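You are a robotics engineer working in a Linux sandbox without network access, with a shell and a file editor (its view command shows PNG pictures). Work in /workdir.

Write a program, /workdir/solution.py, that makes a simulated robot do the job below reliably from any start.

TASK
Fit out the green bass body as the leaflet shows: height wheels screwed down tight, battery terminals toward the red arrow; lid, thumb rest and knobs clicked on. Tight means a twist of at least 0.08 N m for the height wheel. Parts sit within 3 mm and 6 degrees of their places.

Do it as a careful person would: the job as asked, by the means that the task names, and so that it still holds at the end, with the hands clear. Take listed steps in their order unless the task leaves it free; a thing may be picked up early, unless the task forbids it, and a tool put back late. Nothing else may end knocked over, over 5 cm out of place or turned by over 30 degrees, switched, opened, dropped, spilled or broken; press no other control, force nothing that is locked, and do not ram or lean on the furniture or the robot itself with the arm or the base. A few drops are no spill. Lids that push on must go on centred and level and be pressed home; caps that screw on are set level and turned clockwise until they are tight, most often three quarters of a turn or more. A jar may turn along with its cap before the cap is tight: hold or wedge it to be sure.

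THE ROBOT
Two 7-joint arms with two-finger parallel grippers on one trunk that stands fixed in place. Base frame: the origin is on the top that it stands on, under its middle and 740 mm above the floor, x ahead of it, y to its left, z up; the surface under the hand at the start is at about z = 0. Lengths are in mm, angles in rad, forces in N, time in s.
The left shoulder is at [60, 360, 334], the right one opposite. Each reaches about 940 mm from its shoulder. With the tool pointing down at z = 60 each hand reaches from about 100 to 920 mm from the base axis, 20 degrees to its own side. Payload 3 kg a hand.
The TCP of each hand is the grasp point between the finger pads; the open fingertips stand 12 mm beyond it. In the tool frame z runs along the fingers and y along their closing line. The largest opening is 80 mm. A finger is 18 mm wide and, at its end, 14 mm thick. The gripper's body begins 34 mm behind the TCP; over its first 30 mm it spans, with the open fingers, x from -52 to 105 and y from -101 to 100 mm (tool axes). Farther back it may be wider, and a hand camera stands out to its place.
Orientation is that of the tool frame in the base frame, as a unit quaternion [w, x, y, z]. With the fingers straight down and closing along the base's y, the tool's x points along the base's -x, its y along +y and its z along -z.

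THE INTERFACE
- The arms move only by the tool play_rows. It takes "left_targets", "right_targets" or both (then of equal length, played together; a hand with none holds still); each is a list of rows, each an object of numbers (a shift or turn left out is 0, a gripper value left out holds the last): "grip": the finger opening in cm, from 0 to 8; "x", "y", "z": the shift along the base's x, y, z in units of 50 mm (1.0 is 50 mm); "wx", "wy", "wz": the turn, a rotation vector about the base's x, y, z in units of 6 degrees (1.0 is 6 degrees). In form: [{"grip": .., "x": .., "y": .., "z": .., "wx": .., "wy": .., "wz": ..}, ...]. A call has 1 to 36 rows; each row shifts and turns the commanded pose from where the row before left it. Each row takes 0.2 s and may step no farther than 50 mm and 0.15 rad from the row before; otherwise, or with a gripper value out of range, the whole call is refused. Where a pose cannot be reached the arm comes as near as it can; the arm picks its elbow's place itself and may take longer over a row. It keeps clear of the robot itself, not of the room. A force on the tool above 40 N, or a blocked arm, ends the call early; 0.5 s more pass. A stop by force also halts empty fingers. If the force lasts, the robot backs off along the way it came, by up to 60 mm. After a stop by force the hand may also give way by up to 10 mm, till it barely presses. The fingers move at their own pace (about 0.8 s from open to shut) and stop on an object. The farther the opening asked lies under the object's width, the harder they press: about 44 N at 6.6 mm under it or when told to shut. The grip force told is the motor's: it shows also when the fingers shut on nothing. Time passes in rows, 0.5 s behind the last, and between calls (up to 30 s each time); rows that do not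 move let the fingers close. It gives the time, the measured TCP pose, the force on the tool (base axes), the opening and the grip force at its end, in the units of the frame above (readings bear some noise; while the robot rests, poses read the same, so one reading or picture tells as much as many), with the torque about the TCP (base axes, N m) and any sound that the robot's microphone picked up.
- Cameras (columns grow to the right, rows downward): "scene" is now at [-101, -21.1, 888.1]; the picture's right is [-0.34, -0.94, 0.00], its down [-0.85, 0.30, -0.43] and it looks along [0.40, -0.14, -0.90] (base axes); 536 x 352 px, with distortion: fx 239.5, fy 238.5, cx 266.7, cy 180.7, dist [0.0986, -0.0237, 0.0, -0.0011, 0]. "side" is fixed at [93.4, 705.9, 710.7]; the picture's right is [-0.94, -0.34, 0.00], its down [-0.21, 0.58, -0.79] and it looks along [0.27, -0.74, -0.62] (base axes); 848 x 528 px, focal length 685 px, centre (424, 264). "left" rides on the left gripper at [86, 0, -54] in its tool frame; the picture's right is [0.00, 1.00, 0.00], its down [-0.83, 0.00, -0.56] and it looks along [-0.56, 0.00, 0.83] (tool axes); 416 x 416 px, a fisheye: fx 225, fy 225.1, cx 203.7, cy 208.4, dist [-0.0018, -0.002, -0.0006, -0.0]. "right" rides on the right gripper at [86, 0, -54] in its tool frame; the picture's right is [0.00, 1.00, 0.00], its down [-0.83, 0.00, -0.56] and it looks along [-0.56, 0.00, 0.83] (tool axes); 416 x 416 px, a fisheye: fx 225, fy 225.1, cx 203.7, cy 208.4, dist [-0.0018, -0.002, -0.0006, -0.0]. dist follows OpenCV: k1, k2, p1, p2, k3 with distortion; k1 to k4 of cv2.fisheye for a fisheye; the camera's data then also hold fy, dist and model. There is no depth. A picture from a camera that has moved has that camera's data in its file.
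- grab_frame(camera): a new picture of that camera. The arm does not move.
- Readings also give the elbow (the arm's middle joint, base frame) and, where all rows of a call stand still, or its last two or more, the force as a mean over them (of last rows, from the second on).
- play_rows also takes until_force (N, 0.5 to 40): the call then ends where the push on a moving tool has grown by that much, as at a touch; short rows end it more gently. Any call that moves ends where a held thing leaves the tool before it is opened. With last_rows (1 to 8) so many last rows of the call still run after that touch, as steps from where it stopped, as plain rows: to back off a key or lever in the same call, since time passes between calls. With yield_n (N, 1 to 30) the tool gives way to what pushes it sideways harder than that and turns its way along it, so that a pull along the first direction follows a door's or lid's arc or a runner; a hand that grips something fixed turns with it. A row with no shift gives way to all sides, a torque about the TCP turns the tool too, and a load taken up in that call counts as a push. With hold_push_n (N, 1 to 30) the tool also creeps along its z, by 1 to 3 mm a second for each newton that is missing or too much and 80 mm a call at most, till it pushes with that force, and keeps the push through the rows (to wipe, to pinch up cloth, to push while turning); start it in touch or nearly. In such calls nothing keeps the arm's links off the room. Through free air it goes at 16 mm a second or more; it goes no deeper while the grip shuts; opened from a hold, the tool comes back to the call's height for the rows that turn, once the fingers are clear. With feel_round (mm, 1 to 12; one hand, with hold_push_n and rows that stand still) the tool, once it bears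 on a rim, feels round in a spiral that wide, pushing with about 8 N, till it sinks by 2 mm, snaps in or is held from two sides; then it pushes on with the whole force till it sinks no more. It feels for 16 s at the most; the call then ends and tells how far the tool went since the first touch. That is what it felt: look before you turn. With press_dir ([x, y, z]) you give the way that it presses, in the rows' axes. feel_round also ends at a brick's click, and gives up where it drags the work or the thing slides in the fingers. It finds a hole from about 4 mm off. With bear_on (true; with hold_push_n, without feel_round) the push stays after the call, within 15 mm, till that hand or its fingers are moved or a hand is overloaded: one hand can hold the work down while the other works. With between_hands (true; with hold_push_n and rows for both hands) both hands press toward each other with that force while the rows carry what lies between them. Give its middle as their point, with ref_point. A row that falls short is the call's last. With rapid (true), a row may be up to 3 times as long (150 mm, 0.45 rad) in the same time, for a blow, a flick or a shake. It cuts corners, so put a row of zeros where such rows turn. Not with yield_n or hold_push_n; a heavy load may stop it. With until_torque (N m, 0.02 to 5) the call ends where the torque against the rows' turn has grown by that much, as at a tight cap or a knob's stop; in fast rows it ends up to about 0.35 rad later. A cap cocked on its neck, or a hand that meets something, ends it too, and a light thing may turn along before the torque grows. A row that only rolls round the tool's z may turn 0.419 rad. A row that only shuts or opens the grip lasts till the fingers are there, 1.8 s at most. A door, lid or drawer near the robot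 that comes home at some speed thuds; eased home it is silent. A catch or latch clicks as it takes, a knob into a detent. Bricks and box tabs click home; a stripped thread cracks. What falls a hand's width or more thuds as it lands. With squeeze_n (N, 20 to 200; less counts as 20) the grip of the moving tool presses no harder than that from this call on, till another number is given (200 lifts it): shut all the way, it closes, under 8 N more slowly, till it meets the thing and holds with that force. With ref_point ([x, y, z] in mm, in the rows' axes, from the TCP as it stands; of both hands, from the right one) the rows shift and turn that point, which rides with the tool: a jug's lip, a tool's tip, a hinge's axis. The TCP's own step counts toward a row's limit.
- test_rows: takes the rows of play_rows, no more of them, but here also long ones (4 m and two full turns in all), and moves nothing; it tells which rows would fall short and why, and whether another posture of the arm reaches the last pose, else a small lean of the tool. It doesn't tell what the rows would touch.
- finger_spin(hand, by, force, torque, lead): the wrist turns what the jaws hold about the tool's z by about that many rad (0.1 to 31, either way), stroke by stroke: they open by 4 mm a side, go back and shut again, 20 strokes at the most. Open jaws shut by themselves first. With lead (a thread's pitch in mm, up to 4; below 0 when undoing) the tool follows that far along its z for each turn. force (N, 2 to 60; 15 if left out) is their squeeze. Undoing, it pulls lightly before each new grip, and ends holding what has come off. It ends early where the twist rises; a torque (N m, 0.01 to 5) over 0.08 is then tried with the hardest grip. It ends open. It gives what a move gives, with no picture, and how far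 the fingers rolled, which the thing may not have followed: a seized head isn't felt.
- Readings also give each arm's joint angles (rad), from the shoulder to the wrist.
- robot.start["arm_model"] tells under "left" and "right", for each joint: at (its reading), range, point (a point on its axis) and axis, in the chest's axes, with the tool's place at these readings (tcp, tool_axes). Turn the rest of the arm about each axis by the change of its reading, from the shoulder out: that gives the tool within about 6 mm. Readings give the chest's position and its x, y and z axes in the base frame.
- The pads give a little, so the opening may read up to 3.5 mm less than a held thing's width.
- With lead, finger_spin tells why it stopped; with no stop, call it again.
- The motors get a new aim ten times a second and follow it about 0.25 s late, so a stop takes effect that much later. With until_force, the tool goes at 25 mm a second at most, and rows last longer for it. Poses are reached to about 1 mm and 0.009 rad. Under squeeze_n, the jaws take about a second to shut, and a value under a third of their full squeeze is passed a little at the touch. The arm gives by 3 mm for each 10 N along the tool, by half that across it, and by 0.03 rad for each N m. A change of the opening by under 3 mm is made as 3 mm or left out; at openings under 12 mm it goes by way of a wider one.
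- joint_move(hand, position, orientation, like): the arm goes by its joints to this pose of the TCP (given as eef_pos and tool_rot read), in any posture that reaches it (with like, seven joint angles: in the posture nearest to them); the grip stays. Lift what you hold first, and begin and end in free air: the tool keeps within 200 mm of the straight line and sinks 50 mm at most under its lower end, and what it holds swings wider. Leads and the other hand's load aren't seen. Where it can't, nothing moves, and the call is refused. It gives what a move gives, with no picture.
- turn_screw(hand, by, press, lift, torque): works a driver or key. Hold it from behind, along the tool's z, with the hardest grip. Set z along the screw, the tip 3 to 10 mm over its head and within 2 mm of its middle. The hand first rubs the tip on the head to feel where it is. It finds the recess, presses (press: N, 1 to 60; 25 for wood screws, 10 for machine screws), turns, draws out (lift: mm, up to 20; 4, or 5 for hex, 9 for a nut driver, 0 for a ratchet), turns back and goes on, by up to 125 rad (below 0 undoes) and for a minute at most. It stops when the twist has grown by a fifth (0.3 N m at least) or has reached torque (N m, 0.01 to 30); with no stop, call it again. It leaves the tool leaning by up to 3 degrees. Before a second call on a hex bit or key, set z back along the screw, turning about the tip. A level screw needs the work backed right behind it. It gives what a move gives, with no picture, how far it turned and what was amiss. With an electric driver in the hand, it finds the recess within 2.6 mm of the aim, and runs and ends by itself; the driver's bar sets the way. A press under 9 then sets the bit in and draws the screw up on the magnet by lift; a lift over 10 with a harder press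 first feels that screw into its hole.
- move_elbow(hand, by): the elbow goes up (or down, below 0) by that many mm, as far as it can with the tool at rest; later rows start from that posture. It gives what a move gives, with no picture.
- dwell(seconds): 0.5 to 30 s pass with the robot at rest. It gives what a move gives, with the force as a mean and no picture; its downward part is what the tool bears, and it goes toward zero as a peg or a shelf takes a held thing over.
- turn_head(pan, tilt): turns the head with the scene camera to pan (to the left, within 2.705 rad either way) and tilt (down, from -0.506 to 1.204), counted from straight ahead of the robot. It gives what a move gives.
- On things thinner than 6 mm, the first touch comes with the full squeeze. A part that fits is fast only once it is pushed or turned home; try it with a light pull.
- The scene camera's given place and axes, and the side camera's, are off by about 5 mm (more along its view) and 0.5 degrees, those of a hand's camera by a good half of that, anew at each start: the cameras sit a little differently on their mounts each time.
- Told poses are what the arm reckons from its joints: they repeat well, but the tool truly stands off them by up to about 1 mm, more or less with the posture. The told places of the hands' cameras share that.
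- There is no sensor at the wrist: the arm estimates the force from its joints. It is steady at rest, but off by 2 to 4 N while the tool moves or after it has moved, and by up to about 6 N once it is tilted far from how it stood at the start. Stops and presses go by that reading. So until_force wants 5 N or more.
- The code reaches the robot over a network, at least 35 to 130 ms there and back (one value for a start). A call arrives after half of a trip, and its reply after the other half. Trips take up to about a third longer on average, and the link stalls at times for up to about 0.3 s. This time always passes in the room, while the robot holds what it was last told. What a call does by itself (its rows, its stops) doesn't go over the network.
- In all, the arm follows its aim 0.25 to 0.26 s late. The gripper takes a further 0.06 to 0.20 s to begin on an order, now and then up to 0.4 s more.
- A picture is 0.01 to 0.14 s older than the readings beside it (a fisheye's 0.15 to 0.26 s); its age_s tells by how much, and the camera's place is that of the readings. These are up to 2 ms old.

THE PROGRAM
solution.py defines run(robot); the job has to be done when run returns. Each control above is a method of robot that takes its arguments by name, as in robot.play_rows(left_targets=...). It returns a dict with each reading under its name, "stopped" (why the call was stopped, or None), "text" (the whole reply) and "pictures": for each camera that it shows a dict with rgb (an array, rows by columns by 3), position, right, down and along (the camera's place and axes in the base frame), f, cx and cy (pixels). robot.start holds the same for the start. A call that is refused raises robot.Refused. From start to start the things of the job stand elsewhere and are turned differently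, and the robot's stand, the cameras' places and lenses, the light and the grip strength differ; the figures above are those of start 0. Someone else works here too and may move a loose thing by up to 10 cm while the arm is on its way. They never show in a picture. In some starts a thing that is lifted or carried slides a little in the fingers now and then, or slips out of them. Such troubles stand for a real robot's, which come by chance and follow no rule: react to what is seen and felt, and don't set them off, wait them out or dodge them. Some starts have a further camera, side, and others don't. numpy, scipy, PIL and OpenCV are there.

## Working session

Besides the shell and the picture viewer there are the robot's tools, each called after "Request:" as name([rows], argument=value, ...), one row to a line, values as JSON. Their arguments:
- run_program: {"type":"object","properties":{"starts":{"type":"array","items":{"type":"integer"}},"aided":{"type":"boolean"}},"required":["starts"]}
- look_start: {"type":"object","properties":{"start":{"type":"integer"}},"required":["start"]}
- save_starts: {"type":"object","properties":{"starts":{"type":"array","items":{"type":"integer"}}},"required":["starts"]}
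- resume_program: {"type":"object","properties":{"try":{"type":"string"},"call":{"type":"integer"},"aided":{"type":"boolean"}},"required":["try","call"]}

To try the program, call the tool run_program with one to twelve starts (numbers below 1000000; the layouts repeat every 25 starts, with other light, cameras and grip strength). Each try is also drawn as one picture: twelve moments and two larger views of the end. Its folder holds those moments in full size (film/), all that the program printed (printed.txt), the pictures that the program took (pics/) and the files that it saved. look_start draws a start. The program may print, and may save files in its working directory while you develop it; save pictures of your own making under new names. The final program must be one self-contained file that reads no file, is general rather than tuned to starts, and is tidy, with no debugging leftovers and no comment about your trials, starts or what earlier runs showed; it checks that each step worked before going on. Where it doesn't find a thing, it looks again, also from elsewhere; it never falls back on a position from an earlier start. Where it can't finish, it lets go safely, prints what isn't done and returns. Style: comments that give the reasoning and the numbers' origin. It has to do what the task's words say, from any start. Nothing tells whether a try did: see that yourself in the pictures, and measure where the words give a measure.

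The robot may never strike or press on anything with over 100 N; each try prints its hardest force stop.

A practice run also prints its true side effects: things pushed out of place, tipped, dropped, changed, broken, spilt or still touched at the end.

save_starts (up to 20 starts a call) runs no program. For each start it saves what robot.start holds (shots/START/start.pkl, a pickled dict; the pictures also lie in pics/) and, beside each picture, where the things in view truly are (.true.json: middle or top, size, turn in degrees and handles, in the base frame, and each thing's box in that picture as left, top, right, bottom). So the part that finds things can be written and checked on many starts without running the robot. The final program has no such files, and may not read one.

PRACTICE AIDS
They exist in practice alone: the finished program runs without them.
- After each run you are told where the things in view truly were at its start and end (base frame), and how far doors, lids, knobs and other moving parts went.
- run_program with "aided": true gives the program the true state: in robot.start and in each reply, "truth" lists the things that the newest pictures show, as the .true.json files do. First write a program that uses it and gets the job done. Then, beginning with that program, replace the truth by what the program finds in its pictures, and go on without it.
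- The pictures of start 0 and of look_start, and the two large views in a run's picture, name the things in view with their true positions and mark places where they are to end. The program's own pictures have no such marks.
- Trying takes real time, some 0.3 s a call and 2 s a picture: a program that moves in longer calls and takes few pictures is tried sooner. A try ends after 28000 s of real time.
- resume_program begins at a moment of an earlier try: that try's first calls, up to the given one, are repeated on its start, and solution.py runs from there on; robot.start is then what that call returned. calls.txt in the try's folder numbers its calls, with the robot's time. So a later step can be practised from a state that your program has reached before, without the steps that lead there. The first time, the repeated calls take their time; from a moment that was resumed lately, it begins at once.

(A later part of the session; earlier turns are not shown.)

```bash
cd /workdir; cat dev/src/35_find.py dev/src/40_move.py
```

```text
# ---------------------------------------------------------------- finding things

def find_body(shot):
    """The body's frame to some 5 mm, from its three copper-coloured cavities in the green."""
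    cell = 2.0
    xs, ys = np.arange(60, 640, cell), np.arange(-520, 520, cell)
    top = shot.colours(plane(xs, ys, BODY_TOP)) + 5
    redness = np.clip((top[..., 0] - top[..., 1]) / (top[..., 0] + top[..., 1]), -0.15, 0.25)
    patch = plane(np.arange(-90, 91) * cell, np.arange(-90, 91) * cell, 0)
    best = (-1.0, None)
    for yaw in range(-30, 31, 2):
        p = patch @ turn("z", yaw)
        inside = np.minimum.reduce([box_gap(p, (x - a / 2, y - b / 2, -99), (x + a / 2, y + b / 2, 99))
                                    for x, y, a, b in CAVITIES])
        near = (inside < 24).astype(np.float32)
        pattern = (inside < 0) - np.float32((inside < 0).sum() / near.sum()) * near
        match = cv2.matchTemplate(redness, pattern / np.float32((inside < 0).sum()), cv2.TM_CCORR)
        _, score, _, (j, i) = cv2.minMaxLoc(match)
        if score > best[0]:
            best = (score, lying(xs[i + 90], ys[j + 90], 0, yaw))
    return best


def find_leaflet(shot, body):
    """How far the leaflet stands off the body's middle, from the steps at its two white sides."""
    ys = np.arange(-420.0, 420)
    up = np.linspace(0.05, 0.95, 40)[:, None, None]
    points = LEAFLET_FOOT + up * (LEAFLET_TOP - LEAFLET_FOOT) + ys[:, None] * np.array([0, 1, 0])
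    white = np.log(shot.colours(carry(body, points))[..., 2] + 5)
    step = np.median(white[:, 10:] - white[:, :-10], 0)
    width = int(2 * LEAFLET_HALF)
    both = np.minimum(step[:-width], -step[width:]) + 0.3 * (step[:-width] - step[width:])
    return both.max(), ys[both.argmax() + 5] + LEAFLET_HALF


def fit_leaflet(shots, body, middle):
    """Trues that up with the hands' pictures, on the sides of its face and of the sheet that it stands on."""
    edges = np.array([(LEAFLET_FOOT + part * span + (0, side * LEAFLET_HALF, 1), unit(span), (0, side, 0))
                      for span in (0.4 * (LEAFLET_TOP - LEAFLET_FOOT), np.array([150.0, 0, 0]))
                      for part in np.linspace(0.03, 1, 36) for side in (1, -1)])
    fits = [refine(shots, body @ lying(0, middle + by, 0), lambda eye: edges, (3, 6, 0.1, 1e-4, 1e-4, 1e-4),
                   (4, 3, 2), lambda shot: shot.rgb) for by in range(-16, 17, 4)]
    pose, share = max(fits, key=lambda fit: fit[1])
    return share, (inverse(body) @ pose)[1, 3]


def matches(shot, near, edges, span, yaws, cell):
    """Yields the fits of level edges within `span` of the frame `near`: score and pose, the best first.

    The picture is drawn flat onto the edges' plane, and each edge in it becomes a complex number
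    of twice its direction, so that dark on light counts the same as light on dark."""
    points, normals = edges[:, 0] @ [1, 1j, 0], edges[:, 2] @ [1, 1j, 0]
    size = cv2.getOptimalDFTSize(int(2 * (span + np.abs(points).max()) / cell) + 6)
    at = (np.arange(size) - size // 2) * cell
    uv = shot.project(carry(near, plane(at, at, edges[0, 0, 2])))
    flat = sample(shot.smooth, uv)
    lines = (((cv2.Sobel(flat, -1, 0, 1) + 1j * cv2.Sobel(flat, -1, 1, 0)) / 8) ** 2).mean(-1)
    # Wood grain changes the brightness by some 2 % a millimetre, the edge of a part by 6 % or more.
    lines *= sample(shot.clear, uv, cv2.INTER_NEAREST) / (np.abs(lines) + (0.03 * cell) ** 2)
    spectrum = fft.fft2(lines.astype(np.complex64))
    best, best_yaw = np.full((size, size), -1, np.float32), np.zeros((size, size))
    for yaw in yaws:
        swing = np.exp(1j * np.radians(yaw))
        pattern, p = np.zeros((size, size), np.complex64), points * swing / cell
        np.add.at(pattern, (np.round(p.real).astype(int), np.round(p.imag).astype(int)), (normals * swing) ** 2)
        score = fft.ifft2(spectrum * fft.fft2(pattern).conj()).real / len(points)
        best_yaw[score > best] = yaw
        best = np.maximum(best, score)
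    best[np.hypot(*np.meshgrid(at, at)) > span] = -1
    while True:
        _, score, _, (j, i) = cv2.minMaxLoc(best)
        yield score, near @ lying(at[i], at[j], 0, best_yaw[i, j])
        cv2.circle(best, (j, i), int((0.3 * np.abs(points).max() + 4) / cell), -1, -1)


def part_matches(shot, kind, near, span, swing, cell):
    # From one heading to the next, the part's ends move by a cell and a half.
    steps = 0 if kind.round else int(np.ceil(np.radians(swing) * kind.size[0] / (3 * cell)))
    return matches(shot, near, kind.top, span, np.arange(-steps, steps + 1) * swing / max(steps, 1), cell)


def tint(colours):
    """The brightness, redness and blueness of the median of some colours, as logarithms."""
    red, green, blue = np.log(np.median(colours.reshape(-1, 3), 0) + 8)
    return np.array([green, red - green, blue - green])


def top_colours(shot, kind, pose):
    return shot.colours(carry(pose, plane(np.linspace(-0.38, 0.38, 15) * kind.size[0],
                                          np.linspace(-0.33, 0.33, 9) * kind.size[1], kind.shoulder)))


def colour_score(shot, kind, pose):
    """0 where a part has the colour of its kind, and less the farther it is off."""
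    wood = shot.colours(carry(pose, rim(0, 0, 0, kind.size[0] + 24, kind.size[1] + 24, 12)[:, 0]))
    top = top_colours(shot, kind, pose)
    off = length((tint(top) - tint(wood) - kind.colour) / kind.spread)
    score = -0.04 * max(off ** 2 - 3, 0)
    if kind is CHROME_KNOB:
        # Chrome mirrors the wood, so its outline is faint; but its dome always shows a lamp's glint.
        score += 0.45 * np.clip((np.log(top[..., 2].max() + 8) - np.log(np.median(top[..., 2]) + 8)) / 0.5 - 0.4, -0.4, 1)
    return score


def red_end_ahead(shots, pose):
    """The battery's pose, turned so that its x points to the red band by the terminals."""
    tops = [top_colours(shot, BATTERY, pose) for shot in shots]
    return pose if sum(tint(top[-3:])[1] - tint(top[:3])[1] for top in tops) > 0 else pose @ lying(0, 0, 0, 180)


def shows(shot, room, kind, pose):
    """Whether a picture shows nearly all of a part's top, and from near enough."""
    points = carry(pose, kind.top[::3, 0])
    clear = (sample(shot.clear, shot.project(points), cv2.INTER_NEAREST) > 0) & room.sight(shot.eye, points, shot.links)
    return clear.mean() > 0.8 and length(shot.eye - pose[:3, 3]) < 370


SURE, DOUBTFUL = 0.95, 0.6  # parts score 1.0 to 1.8; shadows, knots and corners stay under 0.8


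def judge(shots, kind, pose):
    """Fits a supposed part to pictures that show it, and gives a score with the fitted pose.

    The score adds up the share of the edges that lie where they should, how well those of the top
    run along the model's, and the colour. It is a little lower the fewer the pictures are."""
    pose, _ = fit_part(shots, kind, pose, reaches=(4, 3, 2, 2))
    scores = []
    for shot in shots:
        own, share = fit_part([shot], kind, pose, (0.7, 0.7, 0.3, 1e-3, 1e-3, 0.02), (2, 2))
        scores.append(share + next(part_matches(shot, kind, own, 1.5, 0, 1.0))[0] + colour_score(shot, kind, own))
    return np.mean(scores) - 0.15 / len(shots), red_end_ahead(shots, pose) if kind is BATTERY else pose


def sightings(shots, room, kind):
    """What may be parts of one kind on the free table: score and thing, the best first."""
    guesses = []
    for shot in shots:
        near = lying(*(shot.eye + shot.aim)[:2] / 2, 0, yaw_of(room.body))
        for score, pose in islice(part_matches(shot, kind, near, 1.1 * shot.eye[2], 90, 1.5), 60):
            if score < 0.25:
                break
            if (room.open_table(pose[:3, 3]) and colour_score(shot, kind, pose) > -0.8
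                    and room.things_gap(pose[:3, 3] + UP) > 4):
                guesses.append((score, pose))
    found, tried = [], []
    for _, pose in sorted(guesses, key=lambda guess: -guess[0]):
        if len(tried) < 30 and all(length((pose - other)[:3, 3]) > 3 for other in tried):
            tried.append(pose)
            showing = [shot for shot in shots if shows(shot, room, kind, pose)]
            if showing:
                score, pose = judge(showing, kind, pose)
                found.append((score, Thing(kind, pose)))
    return sorted(found, key=lambda sighting: -sighting[0])


# ---------------------------------------------------------------- moving

TRAVEL = 34.0  # nothing on a travelling hand goes lower: the tallest loose part is 20 mm high
SELF_GAP = 4.0  # the spheres over the links are generous, so little more is asked between them
COARSE_HAND = np.array([(0, y, z, 22) for y in (-78, 0, 78) for z in (-58, -130)] + [(93, 0, -66, 21)], float)


def upright_posture(hand, bearing, radius, height):
    """The posture with the elbow straight up that holds the tool at this place round the arm's base."""
    place = SHOULDER[hand] * [1, 1, 0] + turn("z", bearing) @ [radius, 0, height]
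    choice = postures(hand, tool_at(place, bearing))
    return choice[(np.abs(choice[:, 2]) + np.abs(choice[:, 4])).argmin()]


# An idle arm waits high up over its own side. The right one has a wall beside it, so it points ahead.
PARKED = {"left": upright_posture("left", 35, 330, 340), "right": upright_posture("right", 0, 330, 340)}


def arm_spheres(hand, joints):
    """Centres and radii of spheres over a whole arm and its hand."""
    tools, centres = arm_shape(hand, joints)
    shell = np.array([(0, y, -70, 48) for y in (-65, 0, 65)]
                     + [(93, 0, -66, 25), (0, 0, -140, 60), (0, 35, -10, 32), (0, -35, -10, 32)], float)
    return np.vstack([centres[0], carry(tools[0], shell[:, :3])]), np.r_[ARM_RADII, shell[:, 3]]


class Arms:
    """Moves the arms clear of the room, in postures of its own choosing."""

    def __init__(self, robot, room):
        self.robot, self.room, self.state = robot, room, robot.start
        self.mount = {hand: MOUNT for hand in HANDS}
        self.bias = {hand: np.zeros(3) for hand in HANDS}
        self.load = {hand: None for hand in HANDS}
        self.held_at = {}

    def joints(self, hand):
        return np.array(self.state[hand + "_joint angles"])

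    def opening(self, hand):
        return self.state[hand + "_gripper_width"]

    def force(self, hand):
        return np.array(self.state.get(hand + "_mean force", self.state[hand + "_wrist_force"]))

    def tool(self, hand):
        """The tool's pose, in the same reckoning as the hand's camera."""
        w, x, y, z = self.state[hand + "_tool_rot"]
        return frame(self.state[hand + "_eef_pos"] + self.bias[hand], Rotation.from_quat([x, y, z, w]).as_matrix())

    def call(self, name, **arguments):
        try:
            self.state = getattr(self.robot, name)(**arguments)
        except self.robot.Refused as why:
            raise NoWay(f"{name} was refused: {why}") from why
        return self.state

    def look(self, camera):
        # A fisheye's picture is up to 0.26 s old, and the arm sways for a moment after a move.
        self.call("dwell", seconds=0.6)
        picture = self.robot.grab_frame(camera=camera)["pictures"][camera]
        if camera not in HANDS:
            return Shot(picture)
        shot = Shot(picture, camera, self.opening(camera))
        shot.pose = shot.tool @ self.mount[camera]
        shot.links = self.links(camera, self.joints(camera))
        if self.load[camera] is not None:
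            shot.screens = [carry(shot.tool @ self.load[camera].in_hand, self.load[camera].kind.corners)]
        self.bias[camera] = shot.tool[:3, 3] - self.state[camera + "_eef_pos"]
        return shot

    # -- clearance

    def outline(self, hand, opening=None):
        """Spheres over a hand and what it holds, in the tool frame."""
        spheres = hand_spheres(self.opening(hand) if opening is None else opening)
        load = self.load[hand]
        return spheres if load is None else np.vstack([spheres, load.spheres()])

    def gaps(self, hand, joints, outline, other=None):
        """For rows of joint angles: the least distances from the room and from the robot itself."""
        tools, links = arm_shape(hand, joints)
        shell = carry_all(tools, outline[:, :3])
        points, radii = np.concatenate([links[:, 2:], shell], 1), np.r_[ARM_RADII[2:], outline[:, 3]]
        room = (self.room.furniture_gap(points) - radii).min(1)
        low, low_radii = points[:, 3:], radii[3:]
        own = (self.room.stand_gap(low) - low_radii).min(1)
        low, low_radii = points[:, LOWER_ARM.start - 2:], radii[LOWER_ARM.start - 2:]
        for k in range(3):
            own = np.minimum(own, (length(low - links[:, k, None]) - low_radii - ARM_RADII[k]).min(1))
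        centres, sizes = arm_spheres(OTHER[hand], self.joints(OTHER[hand]) if other is None else other)
        apart = (cdist(points.reshape(-1, 3), centres) - sizes).min(1).reshape(len(points), -1)
        own = np.minimum(own, (apart - radii).min(1))
        return room, own, shell

    def strain(self, hand, joints):
        """How poor postures are: elbow swung aside, joints near their ends, links near things."""
        room, own, _ = self.gaps(hand, joints, COARSE_HAND, PARKED[OTHER[hand]])
        slack = np.minimum(joints - JOINT_MIN, JOINT_MAX - joints)
        cost = (joints[:, 2] ** 2 + 0.12 * joints[:, 4] ** 2 + 60 * (np.maximum(0.16 - slack, 0) ** 2).sum(1)
                + (np.maximum(30 - room, 0) / 15) ** 2 + (np.maximum(35 - own, 0) / 15) ** 2)
        return np.where((room > 1) & (own > SELF_GAP), cost, np.inf)

    def posture(self, hand, tools, near=None):
        """The cost and the angles of the best posture at tools[0] that leads on through the rest."""
        cost, later = None, None
        for tool in reversed(tools):
            joints = postures(hand, tool)
            joints = joints[np.abs(joints[:, 2]) < 1.9]
            if not len(joints):
                return np.inf, None
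            own = self.strain(hand, joints) / len(tools)
            if later is not None:
                apart = np.abs(joints[:, None] - later[None]).max(-1)
                own = own + np.where(apart < 0.9, cost + apart ** 2, np.inf).min(1)
            cost, later = own, joints
        if near is not None:
            cost = cost + 0.35 * np.abs(later - near).max(1)
        return cost.min(), later[cost.argmin()]

    def way_is_clear(self, hand, start, end):
        """Whether the straight way between two postures keeps its distance from everything."""
        count = int(np.abs(end - start).max() / 0.04) + 3
        way = np.linspace(start, end, count)
        outline = self.outline(hand)
        room, own, shell = self.gaps(hand, way, outline)
        low = np.minimum(shell[..., 2] - TRAVEL + 8, self.room.fittings_gap(shell))
        low = (low - outline[:, 3]).min(1)
        # Next to an end that is itself close to something, no more is asked than that end has.
        moved = np.abs(way - start).max(1), np.abs(way - end).max(1)
        for gap, wanted in ((room, 20), (own, 22), (low, 8)):
            need = np.minimum(wanted, np.minimum(gap[0] - 2 + 15 * moved[0], gap[-1] - 2 + 15 * moved[1]))
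            if (gap < need).any():
                return False
        return True

    def waypoints(self, hand, start, end):
        """Postures to pass through: above both ends, and on an arc round the arm's base."""
        found = []
        for joints in (start, end):
            tool = arm_shape(hand, joints)[0][0]
            out = tool[:3, 3] - SHOULDER[hand]
            out[2] = 0
            home = unit(out) * (420 - length(out))
            for by in (60 * UP, 150 * UP, 60 * UP + 0.3 * home, 90 * UP + 0.7 * home, -70 * tool[:3, 2]):
                choice = postures(hand, shifted(tool, by))
                if len(choice):
                    found.append(choice[np.abs(choice - joints).max(1).argmin()])
        bearings = []
        for joints in (start, end):
            out = arm_shape(hand, joints)[0][0, :3, 3] - SHOULDER[hand]
            bearings.append(np.arctan2(out[1], out[0]))
        for bearing in (bearings[0], np.mean(bearings), bearings[1]):
            for radius, height in ((340, 130), (460, 130), (400, 220), (360, 360)):
                upright = upright_posture(hand, np.degrees(bearing), radius, height)
                for last in (start[6], (start[6] + end[6]) / 2, end[6]):
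                    found.append(np.r_[upright[:6], last])
        found = np.array(found)
        room, own, _ = self.gaps(hand, found, self.outline(hand))
        return found[(room > 10) & (own > 20)]

    def route(self, hand, end, refused):
        """The quickest clear chain of postures to `end`. Ways are checked only once they are wanted."""
        start = self.joints(hand)
        if not refused and self.way_is_clear(hand, start, end):
            return [end]
        nodes = np.vstack([start, end, self.waypoints(hand, start, end)])
        apart = np.abs(nodes[:, None] - nodes[None])
        # A joint_move takes 0.8 s and 1.3 s more for each rad of the joint that goes farthest.
        seconds = 0.8 + 1.3 * apart.max(-1) + 0.3 * apart[..., :6].sum(-1)
        for here, there in refused:
            seconds[np.ix_(*(np.abs(nodes - joints).max(1) < 0.1 for joints in (here, there)))] = 0
        checked = set()
        for _ in range(400):
            _, before = dijkstra(seconds, indices=0, return_predecessors=True)
            if before[1] < 0:
                break
            chain = [1]
            while chain[0]:
                chain.insert(0, before[chain[0]])
            for a, b in zip(chain, chain[1:]):
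                if (a, b) not in checked and not self.way_is_clear(hand, nodes[a], nodes[b]):
                    seconds[a, b] = seconds[b, a] = 0
                    break
                checked.add((a, b))
            else:
                return list(nodes[chain[1:]])
        raise NoWay(f"no clear way for the {hand} arm")

    # -- moves

    def travel(self, hand, tool, joints):
        """Goes to a tool pose through free air, and arrives in the given posture."""
        refused = []
        chain = self.route(hand, joints, refused)
        while chain:
            like = chain.pop(0)
            goal = arm_shape(hand, like)[0][0] if chain else tool
            x, y, z, w = Rotation.from_matrix(goal[:3, :3]).as_quat().tolist()
            try:
                reply = self.call("joint_move", hand=hand, position=(goal[:3, 3] - self.bias[hand]).tolist(),
                                  orientation=[w, x, y, z], like=like.tolist())
            except NoWay:
                refused.append((self.joints(hand), like))
                if len(refused) > 5:
                    raise
                chain = self.route(hand, joints, refused)
                continue
            self.check(hand, reply)

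    def check(self, hand, reply, touch_expected=False):
        """Raises the trouble, if any, that a move's reply tells of."""
        if self.load[hand] is not None and not self.holds(hand):
            raise Trouble(f"the {self.load[hand].kind.name} slipped out of the {hand} hand")
        if reply["stopped"] and not touch_expected:
            raise Trouble(f"the {hand} arm was stopped: {reply['stopped']}")

    def holds(self, hand):
        """Whether the jaws are still as far apart as when they took their load."""
        return abs(self.opening(hand) - self.held_at[hand]) < 2.5 and "left the" not in (self.state["stopped"] or "")

    def reach(self, hand, tools):
        """Travels to tools[0], in a posture that leads on through the others."""
        cost, joints = self.posture(hand, tools, self.joints(hand))
        if not np.isfinite(cost):
            raise NoWay(f"the {hand} arm has no posture for that place")
        self.travel(hand, tools[0], joints)

    def park(self, hand):
        """Takes an arm out of the other's way and out of the head's view."""
        if np.abs(self.joints(hand) - PARKED[hand])[:6].max() > 0.1:
            joints = np.r_[PARKED[hand][:6], np.clip(self.joints(hand)[6], -2.6, 1.0)]
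            self.travel(hand, arm_shape(hand, joints)[0][0], joints)

    @staticmethod
    def rows(start, goal, step=30.0, grip=None):
        """Rows for a straight move, none longer than `step` mm or 0.12 rad."""
        shift = goal[:3, 3] - start[:3, 3]
        twist = Rotation.from_matrix(goal[:3, :3] @ start[:3, :3].T).as_rotvec()
        count = int(max(1, np.ceil(length(shift) / step), np.ceil(length(twist) / 0.12)))
        values = np.r_[shift / 50, twist / np.radians(6)] / count
        row = dict(zip(("x", "y", "z", "wx", "wy", "wz"), values.tolist()))
        if grip is not None:
            row["grip"] = float(np.clip(grip, 0, 80)) / 10
        return [dict(row) for _ in range(count)]

    def play(self, hand, rows, **options):
        for first in range(0, len(rows), 36):
            reply = self.call("play_rows", **{hand + "_targets": rows[first:first + 36]}, **options)
            self.check(hand, reply, touch_expected=bool(options))
            if reply["stopped"]:
                break
        return reply

    def slide(self, hand, goal, step=30.0, grip=None, **options):
        return self.play(hand, self.rows(self.tool(hand), goal, step, grip), **options)

    def shift(self, hand, by, step=15.0, **options):
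        return self.slide(hand, shifted(self.tool(hand), by), step, **options)

    def settle(self, hand, goal, step=30.0, grip=None):
        """Slides to a pose and takes up what the arm fell short by."""
        self.slide(hand, goal, step, grip)
        for _ in range(2):
            off = inverse(goal) @ self.tool(hand)
            if length(off[:3, 3]) > 0.15 or Rotation.from_matrix(off[:3, :3]).magnitude() > 0.002:
                self.slide(hand, goal)

    def grip(self, hand, opening, **options):
        self.call("play_rows", **{hand + "_targets": [{"grip": float(np.clip(opening, 0, 80)) / 10}]}, **options)

    def can_follow(self, hand, tools):
        """Whether the robot itself expects to get through these poses, one after the other."""
        stations = [self.tool(hand)] + list(tools)
        rows = [row for a, b in zip(stations, stations[1:]) for row in self.rows(a, b, 20)]
        return "would fall short" not in self.robot.test_rows(**{hand + "_targets": rows[:36]})["text"]

    def links(self, hand, joints):
        """Spheres over all of the robot that may come into this hand's picture."""
        centres, radii = arm_spheres(OTHER[hand], self.joints(OTHER[hand]))
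        return np.vstack([centres, arm_shape(hand, joints)[1][0, :-3]]), np.r_[radii, ARM_RADII[:-3]]
```

```bash
cd /workdir; cat dev/src/45_holds.py dev/src/50_survey.py
```

```text
# ---------------------------------------------------------------- ways to get hold of a part

FIN = 5.0  # the lid is taken by the fin on its top, which is this thick


def jaw_span(kind):
    return FIN if kind is LID else kind.size[1]


class Hold:
    """A way to get at a part. `way` lists tool poses in the part's frame, from the one to look
    from to the one that touches it; `span` is what the jaws then close on, or 0 for a press."""

    def __init__(self, way, span, opening, cost, plain=False):
        self.way, self.span, self.opening, self.cost, self.plain = np.array(way), span, opening, cost, plain


def plain_holds(kind):
    """Upright on the part's middle, as it goes into its seat.

    The first look is from beyond the part, where the camera sees it from nearly straight above;
    an error in height then makes none in its place."""
    holds, span = [], jaw_span(kind)
    for yaw, play, (ahead, height) in product(range(0, 360, 15 if kind.round else 180), (7, 4, 2.5),
                                              ((50, 80), (30, 95), (60, 125))):
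        stations = ((ahead, height), (ahead / 2, height), (0, height), (0, kind.height + 22), (0, kind.grip))
        holds.append(Hold([tool_at(turn("z", yaw) @ [x, 0, z], yaw) for x, z in stations], span, span + 2 * play,
                          (7 - play) / 6 + (height - 80) / 100, plain=True))
    return holds


def leaning_way(point, yaw, lean, lower, aside=0.0):
    """Along the fingers, till a spot of their end is at `point`: the spot lies `lower` mm toward the
    lower edge and `aside` mm along the closing line."""
    tool = tool_at((0, 0, 0), yaw, lean)
    tool = shifted(tool, point - carry(tool, (lower * np.clip(lean / 20, -1, 1), aside, TIP)))
    return [shifted(tool, (10 * UP - 45 * tool[:3, 2]) * part) for part in (1, 0.5, 0)]


def awkward_holds(kind):
    """Any pinch that will lift a part out of a tight place: leaning, off its middle or end to end.

    The leans end where the camera (28 degrees) or the plug on the other side comes down to the table."""
    holds = []
    long_side = kind.size[0] if kind is not LID else 27.0
    sides = [(yaw, jaw_span(kind), x) for yaw in range(0, 360, 15 if kind.round else 180)
             for x in ([0] if kind.round or kind is SADDLE else np.linspace(-1, 1, 7) * (long_side / 2 - 7))]
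    if not kind.round and kind.size[0] < 65:
        sides += [(yaw, kind.size[0] + (4 if kind is BATTERY else 0), 0) for yaw in (90, 270)]
    for (yaw, span, x), lean, play in product(sides, (0, 10, 19, 27, -12, -25, -38), (7, 3.5)):
        height = min(kind.grip - TIP, 6) + 3 * abs(np.sin(np.radians(lean)))
        holds.append(Hold(leaning_way(np.array([x, 0, height]), yaw, lean, 6), span, span + 2 * play,
                          abs(lean) / 60 + abs(x) / 60 + (7 - play) / 6))
    return holds


def presses(thing, bench_yaw):
    """Fingertips on a part's top, to drag it from where no pinch gets round it.

    In a corner it takes one finger of the wide open hand, which is only 50 mm from the hand's end."""
    kind, holds = thing.kind, []
    reach = kind.size[0] / 2 - 10
    spots = (0, -reach, -reach / 2, reach / 2, reach) if reach > 20 and kind is not LID else (0,)
    for x, yaw, lean, aside in product(spots, range(0, 360, 15), (20, 28, 35, -20, -35, -50), (0, 50, -50)):
        way = leaning_way(np.array([x, 0, kind.height]), yaw + bench_yaw - yaw_of(thing.pose), lean, 9, aside)
        holds.append(Hold(way, 0, 80 if aside else 0, abs(lean) / 60 + abs(x) / 60 + abs(aside) / 80))
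    return holds


def slack(room, tools, opening, thing, but=()):
    """For each tool pose: how much more room the hand has there than the errors of place ask for."""
    outline, palm = hand_spheres(opening), slice(len(PALM))
    points = carry_all(tools, outline[:, :3])
    gaps = np.minimum.reduce([room.furniture_gap(points) - 3.5, room.stand_gap(points) - 6,
                              room.things_gap(points, (thing, *but)) - 1.5])
    gaps[:, palm] = np.minimum.reduce([gaps[:, palm], points[:, palm, 2] - 4, thing.gap(points[:, palm]) - 2])
    return (gaps - outline[:, 3]).min(1)


class Plan:
    """A hold with the hand for it and the posture to begin in."""

    def __init__(self, cost, thing, hold, hand, joints, drag=None):
        self.cost, self.thing, self.hold, self.hand, self.joints, self.drag = cost, thing, hold, hand, joints, drag

    @property
    def way(self):
        return self.thing.pose @ self.hold.way


class Planner:
    """Chooses holds, and remembers those that didn't work out."""

    def __init__(self, arms, room):
        self.arms, self.room, self.barred = arms, room, []

    def bar(self, hand, tool):
        self.barred.append((hand, tool))

    def is_barred(self, hand, tool):
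        return any(hand == other and length((tool - failed)[:3, 3]) < 9 and np.abs(tool - failed)[:3, :3].max() < 0.1
                   for other, failed in self.barred)

    def with_room(self, thing, holds, but=()):
        """The holds that the hand has room for, each with its cost, the cheapest first."""
        found = []
        for opening in {hold.opening for hold in holds}:
            group = [hold for hold in holds if hold.opening == opening]
            ways = thing.pose @ np.array([hold.way for hold in group])
            spare = slack(self.room, ways[:, -1], opening, thing, but)
            for station in range(ways.shape[1] - 1):
                left = spare > 0
                if left.any():
                    # The jaws are wide open for the first look, and travel wants some more room.
                    there = slack(self.room, ways[left, station], opening if station else 80, thing, but)
                    spare[left] = np.minimum(spare[left], there - (0 if station else 2))
            found += [(hold.cost + (max(9 - room, 0) / 7) ** 2, hold) for hold, room in zip(group, spare) if room > 0]
        return sorted(found, key=lambda option: option[0])

    def choose(self, thing, holds, extra=lambda hand, hold: 0.0, but=()):
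        """The best plan among some holds, or None. `extra` is the cost of what is to follow."""
        arms, best, known = self.arms, None, {}
        for cost, hold in self.with_room(thing, holds, but):
            if best and cost + 0.3 > best.cost:
                break
            way = thing.pose @ hold.way[[0, -1]]
            for hand in HANDS:
                key = hand, way.tobytes()
                if key in known or self.is_barred(hand, way[-1]):
                    continue
                known[key] = True
                strain, joints = arms.posture(hand, way, arms.joints(hand))
                # The far hand is used only where it is clearly the better one.
                total = cost + strain + 0.4 * ((thing.place[1] > 0) != (hand == "left"))
                if total < (best.cost if best else np.inf):
                    total += extra(hand, hold)
                    if total < (best.cost if best else np.inf):
                        best = Plan(total, thing, hold, hand, joints)
        return best

    def freedom(self, thing, by):
        """How far a part would be from furniture and robot after these shifts, up to a hand's half length."""
        points = thing.footprint()[None] + by[:, None]
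        return np.minimum(np.minimum(self.room.furniture_gap(points), self.room.stand_gap(points) - 10).min(1), 105)

    def choose_drag(self, thing, but=()):
        """The best plan to drag a part toward open table, or None."""
        room = self.room
        shifts = np.array([turn("z", way + yaw_of(room.body))[:, 0] * far for way in range(0, 360, 15) for far in (20, 35, 55)])
        gain = self.freedom(thing, shifts) - self.freedom(thing, np.zeros((1, 3)))
        path = thing.footprint() + shifts[:, None, None] * np.linspace(0.15, 1, 7)[:, None, None]
        near = room.things_gap(path, (thing, *but)).min((1, 2))
        free = room.open_table(thing.place + shifts) & (near > 2) & (gain > 8)
        order = [k for k in np.argsort(-(gain + np.minimum(near, 15))) if free[k]][:8]
        drags = {}

        def best_drag(hand, hold):
            tool = thing.pose @ hold.way[-1]
            for k in order:
                stations = np.array([shifted(tool, shifts[k] * part) for part in (0.33, 0.66, 1)])
                if (slack(room, stations, hold.opening, Thing(thing.kind, shifted(thing.pose, -200 * UP)), (thing, *but)).min() > 0
                        and np.isfinite(self.arms.posture(hand, [tool, stations[-1]])[0])):
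                    drags[hand, hold] = shifts[k]
                    return (55 - gain[k]) / 30
            return np.inf

        plan = self.choose(thing, presses(thing, yaw_of(room.body)), best_drag, but) if order else None
        if plan:
            plan.drag = drags[plan.hand, plan.hold]
        return plan

    def free_spot(self, hand, thing):
        """A place on open table where a held part can be set down and then be taken in the plain way.

        Gives the part's pose there and the posture for the tool above it."""
        room, arms, kind = self.room, self.arms, thing.kind
        cells = carry(room.body, plane(np.arange(-200, 300, 20.0), np.arange(-540, 560, 20.0), 0)).reshape(-1, 3)
        spare = np.minimum.reduce([room.things_gap(cells) - 22, room.furniture_gap(cells) - 45, room.stand_gap(cells) - 110])
        spare = np.minimum(spare, 75) - kind.size[0] / 2
        cost = length(cells - arms.tool(hand)[:3, 3]) / 10 - np.minimum(spare, 25)
        usable = room.open_table(cells) & (spare > 0)
        heading = yaw_of(arms.tool(hand) @ thing.in_hand)
        for cell in cells[usable][np.argsort(cost[usable])][:60]:
            for swing in (0, 30, -30, 60, -60, 90, -90, 135, -135, 180):
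                there = Thing(kind, lying(*cell, heading + swing))
                tool = there.pose @ inverse(thing.in_hand)
                if self.is_barred(hand, tool) or slack(room, tool[None], arms.opening(hand) + 14, there)[0] < 2:
                    continue
                strain, joints = arms.posture(hand, [shifted(tool, 40 * UP), tool])
                plain = [hold for hold in plain_holds(kind) if hold.cost == 0]
                if strain < 2.5 and self.with_room(there, plain[::3 if kind.round else 1]):
                    plan = self.choose(there, plain)
                    if plan and plan.cost < 3:
                        return there.pose, joints
        raise Trouble(f"there is no free place for the {kind.name}")


# ---------------------------------------------------------------- looking over the bench

class Survey:
    """Finds out where everything is, and keeps the room's list of things up to date."""

    def __init__(self, arms, room):
        self.arms, self.room = arms, room
        self.body = {}  # the body's frame as each arm reckons it; the two differ by up to 3 mm

    def missing(self, kind):
        return kind.count - sum(thing.kind is kind for thing in self.room.things)

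    def begin(self):
        leaflet = self.find_bench()
        shots = []
        for hand in HANDS:
            self.calibrate(hand)
            shots += self.look_over(hand, self.table_cells(), 240)
        share, middle = fit_leaflet(shots, self.room.body, leaflet)
        if share > 0.35:
            self.room.leaflet = middle + np.array([-1, 1]) * (LEAFLET_HALF + 1)
        self.search(self.take_stock(shots), 0)

    def find_bench(self):
        """Finds the body and the leaflet with the head's camera."""
        arms, best = self.arms, (-1.0, None)
        for pan in (0.0, -0.35, 0.35):
            arms.call("turn_head", pan=pan, tilt=1.1)
            best = max(best, find_body(arms.look("scene")), key=lambda found: found[0])
            if best[0] > 0.15:
                break
        if best[0] < 0.08:
            raise Trouble("the bass body is not to be seen")
        self.room.body = best[1]
        for hand in HANDS:
            arms.park(hand)
        shot = arms.look("scene")
        self.room.body = max(best, find_body(shot), key=lambda found: found[0])[1]
        score, middle = find_leaflet(shot, self.room.body)
        if score > 0.4:
            self.room.leaflet = middle + np.array([-1, 1]) * (LEAFLET_HALF + 15)
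        return middle

    def calibrate(self, hand):
        """Looks at the body from four sides and from higher up; that tells the camera's mount."""
        arms, room = self.arms, self.room
        arms.park(OTHER[hand])
        way = 1 if hand == "right" else -1
        for swing in (0, 25, -25):
            shots = []
            for side, height in ((40, 230), (-90, 135), (0, 135), (90, 135), (170, 135)):
                middle = carry(room.body, (-10, 60, 0))
                out = middle - SHOULDER[hand]
                yaw = np.degrees(np.arctan2(out[1], out[0])) + way * side + swing
                try:
                    arms.reach(hand, [tool_at(middle + turn("z", yaw) @ [45, 0, height], yaw)])
                except NoWay:
                    continue
                shots.append(arms.look(hand))
            if len(shots) < 3:
                continue
            # The head's camera may be 20 mm off, which is more than the edge fit takes up.
            guess = max((next(matches(shot, room.body, BODY_RIMS, 40, range(-8, 9), 1.5)) for shot in shots),
                        key=lambda found: found[0])[1]
            body, mount, share = calibrate(shots, guess)
            if share > 0.55:
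                room.body, self.body[hand], arms.mount[hand] = body, body, mount
                return
        raise Trouble(f"the {hand} camera can't make out the body's edges")

    def table_cells(self):
        cells = carry(self.room.body, plane(np.arange(-335, 361, 25.0), np.arange(-600, 616, 25.0), 8)).reshape(-1, 3)
        return cells[self.room.open_table(cells) & (cells[:, 0] > -10)]

    def views(self, hand, cells, height):
        """Poses and postures for a few pictures that show all these cells, as far as they can be seen."""
        arms, room, spacing = self.arms, self.room, 0.3 * height
        aims = np.unique(np.round(cells / spacing) * spacing * [1, 1, 0], axis=0)
        tools = []
        for yaw, lean in product(range(0, 360, 30), (-15, 10)):
            camera = tool_at((0, 0, 0), yaw, lean) @ MOUNT
            ray = camera[:3, :3] @ FREE_VIEW
            tools += [tool_at(aim + ray * height / ray[2] - camera[:3, 3], yaw, lean) for aim in aims]
        seen = np.array([carry(inverse(tool @ MOUNT), cells) for tool in tools])
        shown = in_view(seen) & (length(seen) < 1.35 * height)
        views, unseen, checked = [], np.ones(len(cells), bool), {}
        # Always the view that adds most; whether the arm can take it is worked out only then.
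        while True:
            gain = (shown & unseen).sum(1)
            k = gain.argmax()
            if gain[k] <= len(cells) // 200:
                return views
            if k in checked:
                unseen &= ~shown[k]
                views.append((tools[k], checked[k]))
                continue
            shell = carry(tools[k], HAND_OPEN[:, :3])
            spare = np.minimum.reduce([room.furniture_gap(shell), room.stand_gap(shell), room.fittings_gap(shell)])
            cost, checked[k] = arms.posture(hand, [tools[k]]) if (spare - HAND_OPEN[:, 3]).min() > 20 else (np.inf, None)
            shown[k] &= cost < 2
            if shown[k].any():
                shown[k, shown[k]] = room.sight(carry(tools[k], MOUNT[:3, 3]), cells[shown[k]], arms.links(hand, checked[k]))

    def look_over(self, hand, cells, height):
        """Pictures of those of the cells that lie on this hand's side."""
        arms, shots = self.arms, []
        cells = cells[(cells[:, 1] > 0) == (hand == "left")]
        if not len(cells):
            return shots
        arms.park(OTHER[hand])
        views = self.views(hand, cells, height)
        while views:
            nearest = np.argmin([np.abs(joints - arms.joints(hand)).max() for _, joints in views])
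            try:
                arms.travel(hand, *views.pop(nearest))
            except NoWay:
                continue
            shots.append(arms.look(hand))
        return shots

    def take_stock(self, shots):
        """Strikes out the loose things that these pictures don't bear out, and adds the missing ones
        that they show. Gives the places where a missing one only might be."""
        room, doubts = self.room, []
        for thing in [thing for thing in room.things if thing.seat is None]:
            showing = [shot for shot in shots if shows(shot, room, thing.kind, thing.pose)]
            if showing and judge(showing, thing.kind, thing.pose)[0] < 0.75:
                room.things.remove(thing)
        # Big parts first, since an end or a corner of one may pass for a small part.
        for kind in sorted(KINDS, key=lambda kind: -kind.size[0]):
            for score, thing in sightings(shots, room, kind) if self.missing(kind) else ():
                if self.missing(kind) and room.things_gap(thing.footprint()).min() > -1:
                    if score > SURE:
                        room.things.append(thing)
                    elif score > DOUBTFUL:
                        doubts.append(thing.place)
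        return doubts

    def search(self, places, radius):
        """Looks for what is missing: round these places, then at doubtful spots, then everywhere."""
        cells = self.table_cells()
        for height in (200, 160, 230, 160, 170):
            if not any(self.missing(kind) for kind in KINDS):
                return
            if height in (230, 170):
                wanted = cells
            elif len(places):
                wanted = cells[cdist(cells[:, :2], np.array(places)[:, :2]).min(1) < radius + 25]
            else:
                continue
            hands = sorted(HANDS, key=lambda hand: np.abs(self.arms.joints(hand) - PARKED[hand])[:6].max() < 0.1)
            places, radius = self.take_stock([shot for hand in hands for shot in self.look_over(hand, wanted, height)])[:6], 0
```

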